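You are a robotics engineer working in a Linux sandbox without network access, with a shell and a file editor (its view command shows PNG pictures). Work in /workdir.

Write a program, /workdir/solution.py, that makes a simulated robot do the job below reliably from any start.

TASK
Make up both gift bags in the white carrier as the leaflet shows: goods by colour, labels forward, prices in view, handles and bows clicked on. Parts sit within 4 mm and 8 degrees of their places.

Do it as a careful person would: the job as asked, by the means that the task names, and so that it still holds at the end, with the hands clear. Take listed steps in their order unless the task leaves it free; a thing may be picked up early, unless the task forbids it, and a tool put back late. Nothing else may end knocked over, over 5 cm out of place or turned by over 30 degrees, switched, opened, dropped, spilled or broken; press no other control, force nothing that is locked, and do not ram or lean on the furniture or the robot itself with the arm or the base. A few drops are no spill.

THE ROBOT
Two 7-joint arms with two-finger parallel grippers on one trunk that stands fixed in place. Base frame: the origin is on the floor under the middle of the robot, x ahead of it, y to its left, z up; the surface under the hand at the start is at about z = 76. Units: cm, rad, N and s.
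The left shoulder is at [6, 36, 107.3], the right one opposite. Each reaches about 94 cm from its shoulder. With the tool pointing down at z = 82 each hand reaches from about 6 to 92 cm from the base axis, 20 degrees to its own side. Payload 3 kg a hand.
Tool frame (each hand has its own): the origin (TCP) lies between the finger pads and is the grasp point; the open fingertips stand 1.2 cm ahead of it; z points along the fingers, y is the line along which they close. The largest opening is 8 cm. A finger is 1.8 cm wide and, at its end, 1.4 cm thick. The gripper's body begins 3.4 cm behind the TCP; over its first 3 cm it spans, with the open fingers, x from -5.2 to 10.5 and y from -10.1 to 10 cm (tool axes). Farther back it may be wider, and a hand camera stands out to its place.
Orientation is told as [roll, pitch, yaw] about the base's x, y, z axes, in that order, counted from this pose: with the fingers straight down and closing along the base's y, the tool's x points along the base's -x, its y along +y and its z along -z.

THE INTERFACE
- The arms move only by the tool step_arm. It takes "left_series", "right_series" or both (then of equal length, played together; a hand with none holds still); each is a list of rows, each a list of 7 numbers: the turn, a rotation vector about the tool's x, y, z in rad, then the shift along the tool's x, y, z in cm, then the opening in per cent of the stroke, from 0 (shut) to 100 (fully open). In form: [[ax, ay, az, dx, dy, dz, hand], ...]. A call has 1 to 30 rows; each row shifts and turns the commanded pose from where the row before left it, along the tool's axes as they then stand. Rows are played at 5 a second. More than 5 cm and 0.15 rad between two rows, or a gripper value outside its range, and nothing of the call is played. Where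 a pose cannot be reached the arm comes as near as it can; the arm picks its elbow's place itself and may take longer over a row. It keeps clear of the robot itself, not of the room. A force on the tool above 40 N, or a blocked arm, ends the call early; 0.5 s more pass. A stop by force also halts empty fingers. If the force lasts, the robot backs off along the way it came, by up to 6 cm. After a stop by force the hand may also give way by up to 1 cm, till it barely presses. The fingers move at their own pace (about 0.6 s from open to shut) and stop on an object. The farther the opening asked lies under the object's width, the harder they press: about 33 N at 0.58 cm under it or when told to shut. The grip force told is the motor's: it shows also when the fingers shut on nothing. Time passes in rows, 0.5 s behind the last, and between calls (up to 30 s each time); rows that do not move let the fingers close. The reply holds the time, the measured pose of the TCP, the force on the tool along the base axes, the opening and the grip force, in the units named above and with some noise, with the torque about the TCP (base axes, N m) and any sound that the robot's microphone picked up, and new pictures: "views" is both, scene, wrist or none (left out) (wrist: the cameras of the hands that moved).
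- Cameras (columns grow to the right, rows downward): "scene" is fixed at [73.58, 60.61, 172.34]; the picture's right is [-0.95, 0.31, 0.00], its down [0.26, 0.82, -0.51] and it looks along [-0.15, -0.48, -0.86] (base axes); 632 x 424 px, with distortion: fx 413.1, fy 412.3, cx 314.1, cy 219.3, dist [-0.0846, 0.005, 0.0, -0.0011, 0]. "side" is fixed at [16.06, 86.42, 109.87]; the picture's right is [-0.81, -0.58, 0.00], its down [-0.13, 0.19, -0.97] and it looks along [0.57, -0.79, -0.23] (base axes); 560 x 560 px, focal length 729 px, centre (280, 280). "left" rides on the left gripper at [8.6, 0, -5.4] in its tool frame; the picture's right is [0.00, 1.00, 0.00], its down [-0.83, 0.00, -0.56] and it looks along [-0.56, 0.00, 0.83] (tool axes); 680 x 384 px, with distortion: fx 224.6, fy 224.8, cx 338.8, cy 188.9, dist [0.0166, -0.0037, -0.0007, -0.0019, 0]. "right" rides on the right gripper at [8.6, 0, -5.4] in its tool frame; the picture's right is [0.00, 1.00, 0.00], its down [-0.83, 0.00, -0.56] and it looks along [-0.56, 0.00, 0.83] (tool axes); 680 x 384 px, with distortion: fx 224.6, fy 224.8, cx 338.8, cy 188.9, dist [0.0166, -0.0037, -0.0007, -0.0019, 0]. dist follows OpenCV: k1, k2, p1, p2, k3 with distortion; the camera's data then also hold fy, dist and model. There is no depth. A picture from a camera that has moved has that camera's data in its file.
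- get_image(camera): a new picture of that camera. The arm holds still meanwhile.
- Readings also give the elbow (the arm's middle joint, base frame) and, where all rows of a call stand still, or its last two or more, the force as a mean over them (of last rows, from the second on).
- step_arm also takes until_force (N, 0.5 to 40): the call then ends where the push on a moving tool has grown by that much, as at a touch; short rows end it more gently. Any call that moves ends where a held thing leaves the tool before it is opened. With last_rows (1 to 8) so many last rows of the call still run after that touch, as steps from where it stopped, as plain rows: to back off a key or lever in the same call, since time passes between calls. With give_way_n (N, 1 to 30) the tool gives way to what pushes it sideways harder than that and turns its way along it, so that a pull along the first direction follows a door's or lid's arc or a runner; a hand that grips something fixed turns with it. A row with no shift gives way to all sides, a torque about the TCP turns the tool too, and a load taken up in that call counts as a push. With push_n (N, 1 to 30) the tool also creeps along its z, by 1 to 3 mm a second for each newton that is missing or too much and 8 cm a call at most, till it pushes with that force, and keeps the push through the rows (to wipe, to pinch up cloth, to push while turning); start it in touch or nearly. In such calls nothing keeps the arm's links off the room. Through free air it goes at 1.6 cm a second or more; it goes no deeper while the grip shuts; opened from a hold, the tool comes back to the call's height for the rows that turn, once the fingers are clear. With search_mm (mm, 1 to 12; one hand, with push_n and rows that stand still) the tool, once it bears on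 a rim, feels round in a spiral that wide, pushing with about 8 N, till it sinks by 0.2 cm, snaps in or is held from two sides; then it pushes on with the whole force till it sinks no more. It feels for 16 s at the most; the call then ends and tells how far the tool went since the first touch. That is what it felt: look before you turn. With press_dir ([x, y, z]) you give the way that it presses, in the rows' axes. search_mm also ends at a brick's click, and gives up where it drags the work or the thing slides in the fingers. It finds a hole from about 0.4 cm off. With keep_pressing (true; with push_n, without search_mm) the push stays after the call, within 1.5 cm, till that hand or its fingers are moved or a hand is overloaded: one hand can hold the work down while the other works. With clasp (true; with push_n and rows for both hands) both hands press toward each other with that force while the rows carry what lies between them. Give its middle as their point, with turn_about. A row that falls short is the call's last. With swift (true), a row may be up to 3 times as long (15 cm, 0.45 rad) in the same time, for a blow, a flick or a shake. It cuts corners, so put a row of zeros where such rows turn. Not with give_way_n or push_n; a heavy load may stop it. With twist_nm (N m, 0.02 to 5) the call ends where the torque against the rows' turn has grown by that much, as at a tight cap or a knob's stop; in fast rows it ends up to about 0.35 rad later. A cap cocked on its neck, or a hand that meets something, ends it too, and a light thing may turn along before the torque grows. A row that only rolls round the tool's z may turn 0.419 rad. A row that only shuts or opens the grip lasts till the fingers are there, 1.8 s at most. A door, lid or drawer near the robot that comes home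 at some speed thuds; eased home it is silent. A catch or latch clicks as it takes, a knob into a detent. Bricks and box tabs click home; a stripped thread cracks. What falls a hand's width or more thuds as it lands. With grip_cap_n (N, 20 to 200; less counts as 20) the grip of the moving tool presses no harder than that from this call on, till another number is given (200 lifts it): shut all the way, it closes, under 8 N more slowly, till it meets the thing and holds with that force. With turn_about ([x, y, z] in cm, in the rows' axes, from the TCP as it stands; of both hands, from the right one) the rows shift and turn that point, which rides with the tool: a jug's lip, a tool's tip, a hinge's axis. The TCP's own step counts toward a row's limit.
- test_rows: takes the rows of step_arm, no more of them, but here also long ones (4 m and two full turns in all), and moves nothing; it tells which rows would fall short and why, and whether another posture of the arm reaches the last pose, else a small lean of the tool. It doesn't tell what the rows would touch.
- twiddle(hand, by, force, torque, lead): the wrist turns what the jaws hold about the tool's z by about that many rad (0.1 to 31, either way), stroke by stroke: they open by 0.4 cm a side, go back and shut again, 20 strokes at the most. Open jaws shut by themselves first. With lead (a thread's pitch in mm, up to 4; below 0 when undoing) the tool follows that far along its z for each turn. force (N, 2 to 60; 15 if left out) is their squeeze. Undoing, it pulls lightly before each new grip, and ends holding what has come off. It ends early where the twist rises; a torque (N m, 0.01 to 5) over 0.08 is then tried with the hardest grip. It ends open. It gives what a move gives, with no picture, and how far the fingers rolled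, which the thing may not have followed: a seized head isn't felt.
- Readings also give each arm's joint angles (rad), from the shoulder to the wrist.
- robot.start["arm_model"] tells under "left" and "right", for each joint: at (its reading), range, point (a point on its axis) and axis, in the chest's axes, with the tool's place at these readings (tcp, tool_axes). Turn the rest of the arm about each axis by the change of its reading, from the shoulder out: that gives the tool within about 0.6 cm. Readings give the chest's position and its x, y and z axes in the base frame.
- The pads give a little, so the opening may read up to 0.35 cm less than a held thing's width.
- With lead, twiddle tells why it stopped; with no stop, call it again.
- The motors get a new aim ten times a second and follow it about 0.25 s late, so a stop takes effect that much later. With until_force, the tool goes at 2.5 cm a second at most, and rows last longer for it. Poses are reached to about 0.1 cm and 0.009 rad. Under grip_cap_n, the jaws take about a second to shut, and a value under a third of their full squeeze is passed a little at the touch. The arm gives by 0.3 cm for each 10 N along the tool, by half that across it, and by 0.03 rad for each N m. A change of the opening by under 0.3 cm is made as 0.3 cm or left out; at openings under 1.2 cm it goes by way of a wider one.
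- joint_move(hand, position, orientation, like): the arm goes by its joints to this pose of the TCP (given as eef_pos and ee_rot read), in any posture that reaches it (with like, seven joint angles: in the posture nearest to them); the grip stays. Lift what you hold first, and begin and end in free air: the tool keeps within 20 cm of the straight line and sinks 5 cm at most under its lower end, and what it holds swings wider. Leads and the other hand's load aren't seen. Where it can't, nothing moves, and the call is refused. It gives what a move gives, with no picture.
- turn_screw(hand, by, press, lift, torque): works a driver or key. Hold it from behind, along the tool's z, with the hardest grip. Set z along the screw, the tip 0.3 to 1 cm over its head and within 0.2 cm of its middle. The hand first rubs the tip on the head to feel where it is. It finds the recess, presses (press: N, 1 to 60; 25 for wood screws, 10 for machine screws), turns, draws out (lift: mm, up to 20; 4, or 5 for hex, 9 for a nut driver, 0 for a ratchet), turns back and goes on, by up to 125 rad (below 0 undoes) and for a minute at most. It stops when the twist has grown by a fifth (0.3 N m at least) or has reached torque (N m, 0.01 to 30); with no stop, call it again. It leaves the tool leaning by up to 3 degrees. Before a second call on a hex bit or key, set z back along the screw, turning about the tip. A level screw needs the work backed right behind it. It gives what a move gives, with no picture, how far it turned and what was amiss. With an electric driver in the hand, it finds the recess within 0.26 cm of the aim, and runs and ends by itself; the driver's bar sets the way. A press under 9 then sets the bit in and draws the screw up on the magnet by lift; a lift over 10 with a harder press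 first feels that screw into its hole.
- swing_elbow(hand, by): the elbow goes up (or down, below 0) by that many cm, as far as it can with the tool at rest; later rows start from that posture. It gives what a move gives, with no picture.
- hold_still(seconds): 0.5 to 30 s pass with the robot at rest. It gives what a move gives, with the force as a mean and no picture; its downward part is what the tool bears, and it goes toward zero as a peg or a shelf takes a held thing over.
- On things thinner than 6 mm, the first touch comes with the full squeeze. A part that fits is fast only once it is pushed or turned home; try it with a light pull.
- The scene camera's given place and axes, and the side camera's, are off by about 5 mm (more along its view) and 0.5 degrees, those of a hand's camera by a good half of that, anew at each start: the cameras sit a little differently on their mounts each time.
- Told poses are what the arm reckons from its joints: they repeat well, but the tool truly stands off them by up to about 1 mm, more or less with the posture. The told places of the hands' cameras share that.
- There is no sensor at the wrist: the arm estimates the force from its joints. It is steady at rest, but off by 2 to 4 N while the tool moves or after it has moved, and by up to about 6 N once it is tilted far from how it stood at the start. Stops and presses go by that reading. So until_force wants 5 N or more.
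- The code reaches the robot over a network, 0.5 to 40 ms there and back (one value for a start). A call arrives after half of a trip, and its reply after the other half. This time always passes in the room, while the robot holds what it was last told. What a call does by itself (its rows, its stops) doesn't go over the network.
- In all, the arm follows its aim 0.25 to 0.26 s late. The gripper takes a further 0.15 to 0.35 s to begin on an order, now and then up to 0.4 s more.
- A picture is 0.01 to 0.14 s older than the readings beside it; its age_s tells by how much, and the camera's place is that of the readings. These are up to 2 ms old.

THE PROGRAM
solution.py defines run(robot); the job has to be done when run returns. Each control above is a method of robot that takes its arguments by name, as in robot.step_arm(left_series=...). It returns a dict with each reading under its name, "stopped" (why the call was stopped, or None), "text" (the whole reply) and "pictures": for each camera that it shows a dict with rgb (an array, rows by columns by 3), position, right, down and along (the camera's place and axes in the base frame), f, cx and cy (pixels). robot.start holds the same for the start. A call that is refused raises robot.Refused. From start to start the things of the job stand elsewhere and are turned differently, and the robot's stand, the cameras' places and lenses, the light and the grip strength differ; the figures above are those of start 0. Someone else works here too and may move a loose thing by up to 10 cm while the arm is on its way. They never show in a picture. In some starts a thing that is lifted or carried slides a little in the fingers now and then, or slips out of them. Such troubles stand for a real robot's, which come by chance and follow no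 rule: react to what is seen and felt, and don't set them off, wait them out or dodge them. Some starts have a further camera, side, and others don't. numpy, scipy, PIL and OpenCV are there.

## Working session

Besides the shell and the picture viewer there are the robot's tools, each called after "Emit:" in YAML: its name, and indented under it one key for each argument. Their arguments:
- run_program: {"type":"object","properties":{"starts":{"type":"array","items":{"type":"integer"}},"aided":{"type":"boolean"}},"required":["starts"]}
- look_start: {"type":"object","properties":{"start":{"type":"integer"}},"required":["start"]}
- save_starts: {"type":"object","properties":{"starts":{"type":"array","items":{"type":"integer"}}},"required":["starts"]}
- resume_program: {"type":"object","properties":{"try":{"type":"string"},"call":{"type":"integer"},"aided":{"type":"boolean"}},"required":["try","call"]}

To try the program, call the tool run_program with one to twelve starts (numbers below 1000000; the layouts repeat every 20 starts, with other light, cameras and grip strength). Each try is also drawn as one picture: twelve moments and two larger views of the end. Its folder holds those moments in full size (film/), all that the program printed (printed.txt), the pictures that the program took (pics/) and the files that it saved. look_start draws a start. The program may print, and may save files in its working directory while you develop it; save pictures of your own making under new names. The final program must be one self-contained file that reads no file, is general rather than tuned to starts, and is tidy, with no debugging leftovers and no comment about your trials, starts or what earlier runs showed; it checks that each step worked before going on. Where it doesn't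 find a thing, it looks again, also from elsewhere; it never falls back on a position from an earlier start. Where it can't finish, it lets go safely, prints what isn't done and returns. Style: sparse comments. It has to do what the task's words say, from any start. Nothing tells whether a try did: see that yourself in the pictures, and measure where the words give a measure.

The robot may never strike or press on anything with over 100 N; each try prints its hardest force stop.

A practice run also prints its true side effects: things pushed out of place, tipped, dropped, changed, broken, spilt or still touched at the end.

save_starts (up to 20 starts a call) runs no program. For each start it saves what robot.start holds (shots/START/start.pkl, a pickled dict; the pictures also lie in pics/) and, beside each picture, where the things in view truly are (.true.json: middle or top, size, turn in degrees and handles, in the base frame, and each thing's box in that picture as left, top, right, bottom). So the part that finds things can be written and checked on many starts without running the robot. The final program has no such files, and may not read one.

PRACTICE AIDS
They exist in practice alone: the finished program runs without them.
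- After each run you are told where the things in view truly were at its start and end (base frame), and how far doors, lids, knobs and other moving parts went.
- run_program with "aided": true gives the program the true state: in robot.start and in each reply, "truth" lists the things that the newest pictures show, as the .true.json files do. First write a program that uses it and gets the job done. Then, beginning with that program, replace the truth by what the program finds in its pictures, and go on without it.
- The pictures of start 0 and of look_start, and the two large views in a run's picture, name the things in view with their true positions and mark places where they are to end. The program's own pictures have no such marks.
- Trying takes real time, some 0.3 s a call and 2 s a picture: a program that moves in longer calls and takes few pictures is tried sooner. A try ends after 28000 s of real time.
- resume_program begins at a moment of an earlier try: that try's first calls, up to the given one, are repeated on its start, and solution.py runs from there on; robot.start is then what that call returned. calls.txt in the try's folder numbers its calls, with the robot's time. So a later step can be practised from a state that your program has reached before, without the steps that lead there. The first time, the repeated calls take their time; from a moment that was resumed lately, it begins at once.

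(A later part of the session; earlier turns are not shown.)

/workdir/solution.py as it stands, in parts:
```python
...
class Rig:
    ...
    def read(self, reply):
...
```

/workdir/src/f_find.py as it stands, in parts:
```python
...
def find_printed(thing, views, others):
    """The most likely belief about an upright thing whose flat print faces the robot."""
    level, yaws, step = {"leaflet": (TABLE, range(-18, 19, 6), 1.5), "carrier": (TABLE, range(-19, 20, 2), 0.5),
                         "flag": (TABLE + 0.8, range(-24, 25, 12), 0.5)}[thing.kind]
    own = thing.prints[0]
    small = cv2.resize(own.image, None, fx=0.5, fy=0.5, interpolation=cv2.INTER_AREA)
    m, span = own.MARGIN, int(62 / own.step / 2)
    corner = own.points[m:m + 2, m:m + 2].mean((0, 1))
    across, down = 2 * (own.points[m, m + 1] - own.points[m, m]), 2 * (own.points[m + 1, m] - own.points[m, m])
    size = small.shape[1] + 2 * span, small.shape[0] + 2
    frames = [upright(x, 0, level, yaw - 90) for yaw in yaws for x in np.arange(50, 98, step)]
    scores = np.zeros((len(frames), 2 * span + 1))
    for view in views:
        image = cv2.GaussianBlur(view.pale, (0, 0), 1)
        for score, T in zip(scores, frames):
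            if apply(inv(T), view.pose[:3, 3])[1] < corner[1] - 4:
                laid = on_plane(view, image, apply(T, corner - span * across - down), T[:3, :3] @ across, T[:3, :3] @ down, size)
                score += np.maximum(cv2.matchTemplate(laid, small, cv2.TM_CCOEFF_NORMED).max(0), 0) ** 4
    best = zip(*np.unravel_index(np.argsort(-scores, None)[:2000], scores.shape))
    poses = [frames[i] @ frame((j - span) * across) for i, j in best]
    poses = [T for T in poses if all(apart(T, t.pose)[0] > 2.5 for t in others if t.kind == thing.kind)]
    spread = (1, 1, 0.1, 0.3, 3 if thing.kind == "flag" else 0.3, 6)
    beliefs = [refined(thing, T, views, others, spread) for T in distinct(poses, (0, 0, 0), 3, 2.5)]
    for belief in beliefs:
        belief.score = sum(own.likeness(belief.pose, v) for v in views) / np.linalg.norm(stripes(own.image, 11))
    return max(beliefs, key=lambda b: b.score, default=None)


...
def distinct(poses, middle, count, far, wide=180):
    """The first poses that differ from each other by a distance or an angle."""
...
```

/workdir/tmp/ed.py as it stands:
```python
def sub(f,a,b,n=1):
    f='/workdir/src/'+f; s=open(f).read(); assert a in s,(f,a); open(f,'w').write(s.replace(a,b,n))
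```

```bash
cd /workdir; cat build.sh; cat tmp/surv.py
```

```text
#!/bin/bash
# build.sh -> final solution.py ; build.sh dev [FILE...] -> with dev helpers ; build.sh resume RUNDIR CALL [FILE...]
cd /workdir
if [ "$1" = dev ]; then shift; cat src/[a-m]_*.py src/x_dev.py "$@" > solution.py
elif [ "$1" = resume ]; then (cat src/[a-m]_*.py src/x_dev.py; echo "RESUME=('/workdir/runs/$2',$3)"; shift 3; cat /dev/null "$@") > solution.py
else cat src/[a-m]_*.py > solution.py; fi
python -c "import ast;ast.parse(open('/workdir/solution.py').read())" && wc -l solution.py
import os; os.environ['OMP_NUM_THREADS']=os.environ['OPENBLAS_NUM_THREADS']='1'
exec(open('/workdir/tmp/lib.py').read()); cv2.setNumThreads(1)
for run in sys.argv[1:]:
    S=pickle.load(open(run+'/log.pkl','rb'))[:16]; tmpd='/tmp/s%d'%os.getpid(); os.makedirs(tmpd,exist_ok=True); pickle.dump(S,open(tmpd+'/log.pkl','wb'))
    V=load(tmpd); t0=time.time()
    TT=truths(V)
    rig=Rig.__new__(Rig); rig.arms=[]
    circuit=lambda rig,lift=0: [] if lift else V
    calibrate=lambda *a:None
    _ft=globals().get('_ft') or find_tinted; last={}
    def find_tinted(thing,*a):
        b=_ft(thing,*a); last[thing.name]=b.score if b else 0; return b
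    take_stock(rig); out=[]
    for t in rig.things:
        if t.kind in('tray','board','leaflet'):
            if t.pose is None: out.append('NO '+t.name)
            continue
        if t.pose is None: out.append('NO '+t.name); continue
        c=[u for u in TT if any(n in u['name'] and k==t.kind for n,k in NAMES.items()) and {'purple':'purple','violet':'purple','orange':'orange','citrus':'orange'}.get(u['name'].split()[0])==t.colour]
        if not c: out.append('?'+t.name); continue
        u=min(c,key=lambda u:np.linalg.norm(u['centre']-t.middle)); e=np.linalg.norm(apply(t.pose,(0,0,u['size'][2]/2))-u['centre']); y=(heading(t.pose[:3,0])-u['yaw']+180)%360-180
        if e>0.6 or abs(y)>12 and u['tilt']<5 and t.faced or t.kind in BOTTLES and last[t.name]<0.45: out.append('%s e%.1f y%.0f s%.2f'%(t.name,e,y,last.get(t.name,0)))
    print(run.split('/')[-1],'%.0fs'%(time.time()-t0),'; '.join(out),flush=True)
```

```bash
cd /workdir && python - <<'E'
exec(open('tmp/ed.py').read())
sub('f_find.py', "distinct(poses, (0, 0, 0), 3, 2.5)]", "distinct(poses, (0, 0, 0), 12 if thing.kind == \"flag\" else 3, 2.5)]")
E
./build.sh && time python tmp/surv.py runs/022_start139 runs/025_start161; awk 'length>140' solution.py | wc -l; awk '{print length}' solution.py | sort -n | tail -5
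```

```text
2316 solution.py
022_start139 63s 
025_start161 61s 
0
134
134
134
134
137
real	2m6.164s
user	2m3.891s
sys	0m2.065s
```

```bash
cd /workdir && cat src/k_work.py src/m_main.py
```

```text
# ---------------------------------------------------------------- handling the parts

# How high above its seat a part meets the rim that it has to pass.
ENTRY = {"tote": 1.45, "flag": 2.5, "pouf": 2.5, "gel": 9.05, "mist": 9.05, "handle": 2.55, "bow": 1.2}
CLICKING = ("handle", "bow")
SETBACKS = 4


class Astray(Trouble):
    """A thing is not where it was thought to be."""

    def __init__(self, thing, what):
        super().__init__(f"the {thing.name} {what}")
        self.thing = thing


def grips(arm, grasp):
    least = 0.3 if grasp.use == SHIFTS else 0.45 * grasp.width - 0.03
    return least < arm.width < grasp.width + 0.8


def sidesteps(kind):
    """The small changes of place to try in turn for a part that sticks; the first and the last are none."""
    along, across = ([frame(s * 0.17 * axis) for s in (1, -1)] for axis in (EX, EY))
    about = [turn(EZ, s * (1.3 if kind in ("tote", "handle") else 4)) for s in (1, -1)]
    return [np.eye(4), *across, *(about if kind == "bow" else along), *(across if kind == "bow" else about), np.eye(4)]


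class Job:
    def __init__(self, rig):
        self.rig, self.shunned, self.redone, self.trusted, self.inspected = rig, [], [], None, None

    def measure(self, views, *things, spreads=None):
        return measure(things, views, self.rig.known(*things), spreads)

    def expect(self, views, *things, spreads=None):
        """Measures things that must be there. One that was just found anew, or shows dimly in a hand, is trusted once."""
        trusted, self.trusted = self.trusted, None
        for thing in self.measure(views, *things, spreads=spreads):
            if thing is not trusted:
                self.trusted = thing if thing.holder and thing.clarity > 0.75 else None
                raise Astray(thing, "is not where it was")

    def look(self, thing, points, count, distance, views=()):
        """More pictures of a thing, by the nearer free hand if it can take them."""
        rig, found = self.rig, []
        for arm in sorted(rig.arms, key=lambda arm: -arm.side * thing.middle[1]):
            if len(found) < max(2, count - 1) and not arm.load:
                if not arm.other.load:
                    rig.clear(arm)
                found += glances(rig, arm, points, [thing], count - len(found), distance, from_above, [*views, *found])
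        return [*views, *found]

    def seek(self, thing):
        """Looks for a thing round where it was last; if it has gone from there, all over the table."""
        rig, line = self.rig, [thing]
        if thing.pose is None:
            found = find(thing, circuit(rig, 2), rig.known(), fallen=True)
        else:
            while line[0].host:
                line.insert(0, line[0].host)
            rig.withdraw()
            with rig.wary([lathe([(13, 0), (13, thing.shape.high[2])], BULK, 12)], shift(*thing.middle[:2], TABLE)):
                before, views = line[0].pose, self.look(line[0], ring(*thing.middle[:2], TABLE + 4, 7, 12), 5, 26)
            found = not any(t.adrift or self.measure(views, t) for t in line) and within(line[0], before, 1.5, 180)
            found = found or audit(rig, views + circuit(rig), thing)
            if thing.host and not within(thing, thing.host.pose @ thing.seat, 0.8, 8):
                thing.placed = False
        if not found:
            thing.lodge(None)
            thing.pose, thing.adrift = None, False
            raise Trouble(f"the {thing.name} was not found")
        self.trusted = thing

    def inspect(self, part):
        """Finds a part's pose anew from close by, for those that can lie in ways that look alike from afar."""
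        before, views = part.pose, self.look(part, dots(part), 5, 2.4 * part.shape.radius)
        others = self.rig.known(part)
        lead = refined(part, before, views, others, spread_for(part, before)).score - SURE[part.kind] - 0.05
        if not find(part, views, others, max(lead, 0)) or not within(part, before, 4, 181):
            part.put(before)
            self.expect(views, part)
        self.inspected = part.pose

    def take(self, arm, part, grasp):
        """Shuts the hand on a part that it stands off from."""
        rig, goal = self.rig, part.pose @ grasp.frame
        for away, speed, force in ((STANDOFF - 1.5, 6, None), (1.5, 2.5, 7), (0, 1.5, 6)):
            # The force reading is rough, so a touch counts only if it comes twice.
            target = goal @ shift(0, 0, -away)
            if all(apart(arm.pose, target)[0] > 0.4 and rig.creep(arm, target, speed, until_force=force) for _ in range(2)):
                break
        if apart(arm.pose, goal)[0] < 0.4:
            rig.set_jaws(arm, 0)
            if grips(arm, grasp):
                part.lodge(None)
                arm.load, arm.grasp, part.holder = part, grasp, arm
                part.put(part.pose)
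                part.squash(arm.width / grasp.width)
                return
        self.shunned.append((arm, grasp))
        rig.set_jaws(arm, grasp.opening)
        rig.slide(arm, goal @ shift(0, 0, -STANDOFF), 6)
        raise Astray(part, "could not be taken")

    def let_go(self, arm):
        arm.disown()
        self.rig.set_jaws(arm, arm.grasp.opening)
        self.rig.slide(arm, arm.aim @ shift(0, 0, -STANDOFF), 6)

    def still_held(self, arm):
        part = arm.load
        if part and not grips(arm, arm.grasp):
            part.adrift = True
            self.let_go(arm)
            raise Astray(part, "slipped out of the hand")

    def stand_off(self, arm, part, grasp):
        arm.opening = grasp.opening
        if not self.rig.reach(arm, part.pose @ grasp.frame @ shift(0, 0, -STANDOFF)):
            self.shunned.append((arm, grasp))
            raise Trouble(f"no free way for the {arm.name} hand")

    def fetch(self, part, step):
        rig, arm, lift = self.rig, step.arm, lift_of(part)
        rig.clear(arm)
        self.stand_off(arm, part, step.grasp)
        self.expect([rig.shoot(arm)], part, spreads=[GLANCED])
        part.origin = part.pose
        self.take(arm, part, step.grasp)
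        rig.must(rig.slide(arm, moved(arm.aim, (0, 0, lift)), 5))
        self.still_held(arm)

    def carry(self, part, pose):
        arm = part.holder
        self.rig.clear(arm)
        self.rig.must(not self.rig.reach(arm, pose @ inv(arm.grip)) and f"no free way for the {part.name}")
        self.still_held(arm)

    def watch(self, part, host=None, drop=0):
        """Measures a held part by pictures from both hands; tells whether it is held much as was thought."""
        rig, arm, before = self.rig, part.holder, part.pose
        things, count, wish = [part, host] if host else [part], 2, from_aside
        points = np.vstack([dots(part)] + [dots(t, t.shape.high[2] - 3) for t in things[1:]])
        subjects, aiming = things, host and part.kind == "bow"
        if aiming:
            points, subjects, count = apply(part.pose, ring(0, 0, 0.6, 1.2, 16)), [host], 3
            wish = lambda ways: 2 * from_aside(ways) + 1.5 * (ways @ host.pose[:3, 1]) ** 2
        elif part.kind in BOTTLES:
            wish = lambda ways: from_aside(ways) + 1.2 * ways @ part.pose[:3, 1]
        sweep = [Thing("hand", None, moved(arm.pose, (0, 0, -f * drop)), PALM) for f in (0.5, 1)]
        views = [rig.shoot(arm)]
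        views += glances(rig, arm.other, points, subjects, count, 17, wish, views, sweep)
        self.still_held(arm)
        if not part.faced:
            self.measure(views, part)
            orient(part, views, rig.known(part))
        self.expect(views, *things)
        if aiming:
            sharpen(part, host, views, rig.known(*things))
        return within(part, before, 1.5, 10)

    def rest(self, part, pose, careful=True):
        rig, arm, lift = self.rig, part.holder, LIFT[part.kind]
        self.carry(part, moved(pose, (0, 0, lift)))
        careful = careful and standing(pose)
        if careful and not self.watch(part, drop=lift):
            return
        any(rig.creep(arm, moved(pose, (0, 0, height)) @ inv(arm.grip), speed, until_force=6)
            for height, speed in ((lift - 0.5, 2.5), (1, 2.5), (-1, 1)))
        self.let_go(arm)
        part.put(moved(pose, (part.pose - pose)[:3, 3] * (1, 1, 0)))
        if careful:
            self.expect([rig.shoot(a) for a in rig.arms], part)

    def hand_over(self, part, step):
        rig, giver, taker = self.rig, part.holder, part.holder.other
        self.carry(part, step.pose)
        if self.watch(part) and passable(giver.grasp._replace(frame=inv(giver.grip)), step.taken):
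            self.stand_off(taker, part, step.taken)
            self.still_held(giver)
            self.expect([rig.shoot(a) for a in rig.arms], part, spreads=[GLANCED])
            self.take(taker, part, step.taken)
            self.let_go(giver)
            self.still_held(taker)

    def lower(self, part, goal):
        """Lets a part down over the goal till it touches; returns how high above the goal that is."""
        rig, arm, entry = self.rig, part.holder, ENTRY[part.kind]
        height = lambda: part.pose[2, 3] - goal[2, 3]
        for level, speed in ((height(), 2.5), (entry + 1.2, 2.5), (entry + 0.3, 1.5), (entry - 0.8, 1), (0.7, 2.5), (-1, 1)):
            for _ in range(4):
                stop = level < height() + 0.3 and rig.creep(arm, moved(goal, (0, 0, level)) @ inv(arm.grip), speed, until_force=6)
                if not rig.fell_short(stop):
                    break
            if stop:
                break
        self.still_held(arm)
        return height()

    def press(self, part, clicks):
        """Presses a part home, harder each time; tells whether it has clicked or else withstands a light pull."""
        rig, arm = self.rig, part.holder
        for force in (13, 21, 31):
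            if rig.clicks == clicks:
                rig.slide(arm, moved(arm.aim, (0, 0, -0.4 - force / 12)), 0.8, until_force=force)
        if rig.clicks > clicks:
            return True
        home, loads = arm.pose, []
        for height in (0.1, 1):
            rig.slide(arm, moved(home, (0, 0, height)), 1, still=3)
            loads.append(arm.force[2])
        rig.slide(arm, home, 1, until_force=12)
        return loads[1] < min(loads[0], 0) - 3.5

    def insert(self, part, goal):
        """Lets a lined-up part down into its seat, and presses it home if it is to click; tells whether it went."""
        rig, arm, clicks, least = self.rig, part.holder, self.rig.clicks, np.inf
        for sidestep in sidesteps(part.kind):
            if np.isfinite(least):
                rig.must(rig.slide(arm, moved(arm.aim, (0, 0, 0.8)), 2.5))
            height = self.lower(part, goal @ sidestep)
            if height < 0.45 or rig.clicks > clicks:
                break
            if height < least - 0.12:
                least, goal = height, goal @ sidestep
        if part.kind in CLICKING:
            return rig.clicks > clicks or -0.7 < height < 0.95 and self.press(part, clicks)
        return -0.7 < height < 0.45

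    def seat(self, part, host, seat):
        rig, arm, hover, before = self.rig, part.holder, HOVER[part.kind], host.pose
        self.carry(part, moved(host.pose @ seat, (0, 0, hover)))
        steady = self.watch(part, host, hover)
        host.put(levelled(host.pose))
        if not within(host, before, 0.7, 5):
            host.put(before)
            raise Astray(host, "has moved")
        if steady and not part.faced:
            part.put(part.pose @ turn(EZ, 120 if part.kind == "mist" else 180))
        elif steady:
            goal = host.pose @ seat
            rig.must(rig.creep(arm, moved(goal, (0, 0, hover)) @ inv(arm.grip)))
            if not self.insert(part, goal):
                rig.slide(arm, moved(arm.aim, (0, 0, hover - part.pose[2, 3] + goal[2, 3])), 4)
                raise Trouble(f"the {part.name} did not go in")
            self.let_go(arm)
            if not self.verify(part, host, seat, part.kind in CLICKING):
                raise Astray(part, "is not in its seat")

    def dropped_in(self, part, host, seat, clicked):
        """Looks whether a part that slipped out over its seat has dropped into it."""
        goal = host.pose @ seat
        if np.linalg.norm((part.pose - goal)[:2, 3]) > 1.5:
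            return False
        part.put(goal)
        if part.kind in BOTTLES:
            orient(part, self.look(part, dots(part), 4, 20), self.rig.known(part))
        part.adrift = not self.verify(part, host, seat, clicked)
        if part.adrift or part.kind in CLICKING and not clicked:
            part.lodge(*(None, None) if part.adrift else (host, seat))
        return not part.adrift

    def verify(self, part, host, seat, fast):
        """Tells whether a part is in its seat. If it isn't fast there, and sits askew, it is to be set anew."""
        part.lodge(host, seat)
        views, left, stood = [self.rig.shoot(a) for a in self.rig.arms], part.pose, host.pose
        for closer in (False, True):
            if closer:
                host.put(stood)
                part.put(left)
                views = self.look(part, dots(part, part.shape.middle[2]), 3, 17, views)
            lost = part in self.measure(views, part, host, spreads=(RELEASED, None))
            host.put(levelled(host.pose))
            part.placed = fast or not lost and within(part, host.pose @ seat, 0.3 if part.kind == "pouf" else 0.7, 6)
            if part.placed:
                return True
        part.placed = part in self.redone and not lost
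        self.redone.append(part)
        return not lost

    def advance(self, part, host, seat):
        """Plans a part's way anew, and does the first step of it."""
        vague = part.kind == "bow" or not part.faced or not standing(part.pose)
        if vague and not (part.holder or part.host) and part.pose is not self.inspected:
            self.inspect(part)
        step = plan(self.rig, part, host and host.pose @ seat, self.shunned)
        if step is None:
            raise Astray(part, "cannot be handled as it is")
        if not part.holder:
            self.fetch(part, step)
        elif step.action == "rest":
            self.rest(part, step.pose)
        elif step.action == "pass":
            self.hand_over(part, step)
        else:
            self.seat(part, host, seat)

    def install(self, part, host=None, seat=None):
        """Works a part into its seat or, with no host, onto its foot."""
        self.shunned, astray, setbacks, clicks = [], part if part.pose is None or part.adrift else None, 0, self.rig.clicks
        for _ in range(25):
            try:
                if part.holder and setbacks:
                    self.rig.play(part.holder, [], 3)
                    self.still_held(part.holder)
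                if astray is part and host and part.adrift and self.dropped_in(part, host, seat, self.rig.clicks > clicks):
                    astray = None
                if astray and not astray.holder:
                    self.seek(astray)
                astray = None
                if part.placed if host else not part.holder and standing(part.pose):
                    return
                if host and host.kind != "carrier" and not host.placed:
                    break
                self.advance(part, host, seat)
            except Trouble as trouble:
                print(trouble)
                astray, setbacks = getattr(trouble, "thing", None), setbacks + 1
                if part.pose is None or host and host.pose is None or setbacks > SETBACKS:
                    break
        if part.holder:
            self.put_down(part)

    def put_down(self, part):
        """Frees the hand: at a bare place, or where the part came from, or else on whatever lies below."""
        rig, arm, step = self.rig, part.holder, plan(self.rig, part, None)
        with suppress(Trouble):
            self.rest(part, step.pose if step else part.origin, careful=False)
        if arm.load:
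            rig.slide(arm, moved(arm.aim, (0, 0, TABLE - dots(part)[:, 2].min() - 1)), 2.5, until_force=6)
            self.let_go(arm)
        part.adrift = True


# ---------------------------------------------------------------- the job

Task = namedtuple("Task", "stage parts host seat")


def tasks(rig, named):
    """What the leaflet shows, in its order: for each seat the parts that will do, and the thing that it is in."""
    left, right = colours_shown(named["leaflet"], rig.overview)
    found = [Task(1, [named[f"{colour} tote"]], named["carrier"], pocket)
             for colour, pocket in ((right, POCKETS[1]), (left, POCKETS[0]))]
    order = [(2, kind, colour) for colour in (right, left) for kind in ("flag", "pouf")]
    order += [(stage, kind, colour) for stage, kind in ((3, "gel"), (3, "mist"), (4, "handle"), (5, "bow"))
              for colour in (left, right)]
    for stage, kind, colour in order:
        parts = [t for t in rig.things if t.kind == kind and t.colour in (None, colour)]
        found.append(Task(stage, parts, named[f"{colour} {'handle' if kind == 'bow' else 'tote'}"], SEAT[kind]))
    return found


def is_done(task):
    return any(part.host is task.host and part.placed for part in task.parts)


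def is_ready(task):
    return task.host.pose is not None and (task.host.placed or task.stage == 1)


def handiest(rig, task):
    def cost(part):
        step = part.pose is not None and plan(rig, part, task.host.pose @ task.seat)
        return step.cost if step else np.inf
    free = [part for part in task.parts if part.host is task.host] or [part for part in task.parts if not part.placed]
    return min(free, key=cost) if len(free) > 1 else free[0]


def work(rig, todo):
    job, tries = Job(rig), np.zeros(len(todo))
    # A lying bottle is stood up first, while the bags are not yet in the way.
    for bottle in rig.known():
        if bottle.kind in BOTTLES and not standing(bottle.pose):
            job.install(bottle)
    while True:
        due = [i for i, task in enumerate(todo) if tries[i] < 2 and is_ready(task) and not is_done(task)]
        if not due:
            return
        i = min(due, key=lambda i: (todo[i].stage, tries[i]))
        tries[i] += 1
        job.install(handiest(rig, todo[i]), todo[i].host, todo[i].seat)


def run(robot):
    rig, todo = Rig(robot), []
    try:
        take_stock(rig)
        named = {t.name: t for t in rig.things}
        rig.must(named["leaflet"].pose is None and "the leaflet was not found")
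        todo = tasks(rig, named)
        work(rig, todo)
    except Trouble as trouble:
        print(trouble)
    with suppress(Trouble):
        rig.withdraw()
    undone = [f"{task.parts[0].name} onto {task.host.name}" for task in todo if not is_done(task)]
    print("Both bags are made up." if todo and not undone else "Not done: " + (", ".join(undone) or "both bags"))
```

```bash
cd /workdir
rm -rf tmp/src_027 && cp -r src tmp/src_027 && grep -n "truth\|open(\|pickle\|DEBUG" solution.py | head; head -30 solution.py
```

```text
import base64
import itertools
import zlib
from collections import namedtuple
from contextlib import contextmanager, suppress
from functools import lru_cache

import cv2
import numpy as np
from scipy.ndimage import map_coordinates
from scipy.optimize import least_squares
from scipy.sparse.csgraph import dijkstra
from scipy.spatial import ConvexHull, cKDTree
from scipy.spatial.transform import Rotation

HANDS = ("left", "right")
COLOURS = ("purple", "orange")
TABLE = 76.0
EX, EY, EZ = np.eye(3)


# ---------------------------------------------------------------- frames

def frame(p=(0, 0, 0), R=None):
    T = np.eye(4)
    T[:3, 3] = p
    if R is not None:
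        T[:3, :3] = R
    return T
```

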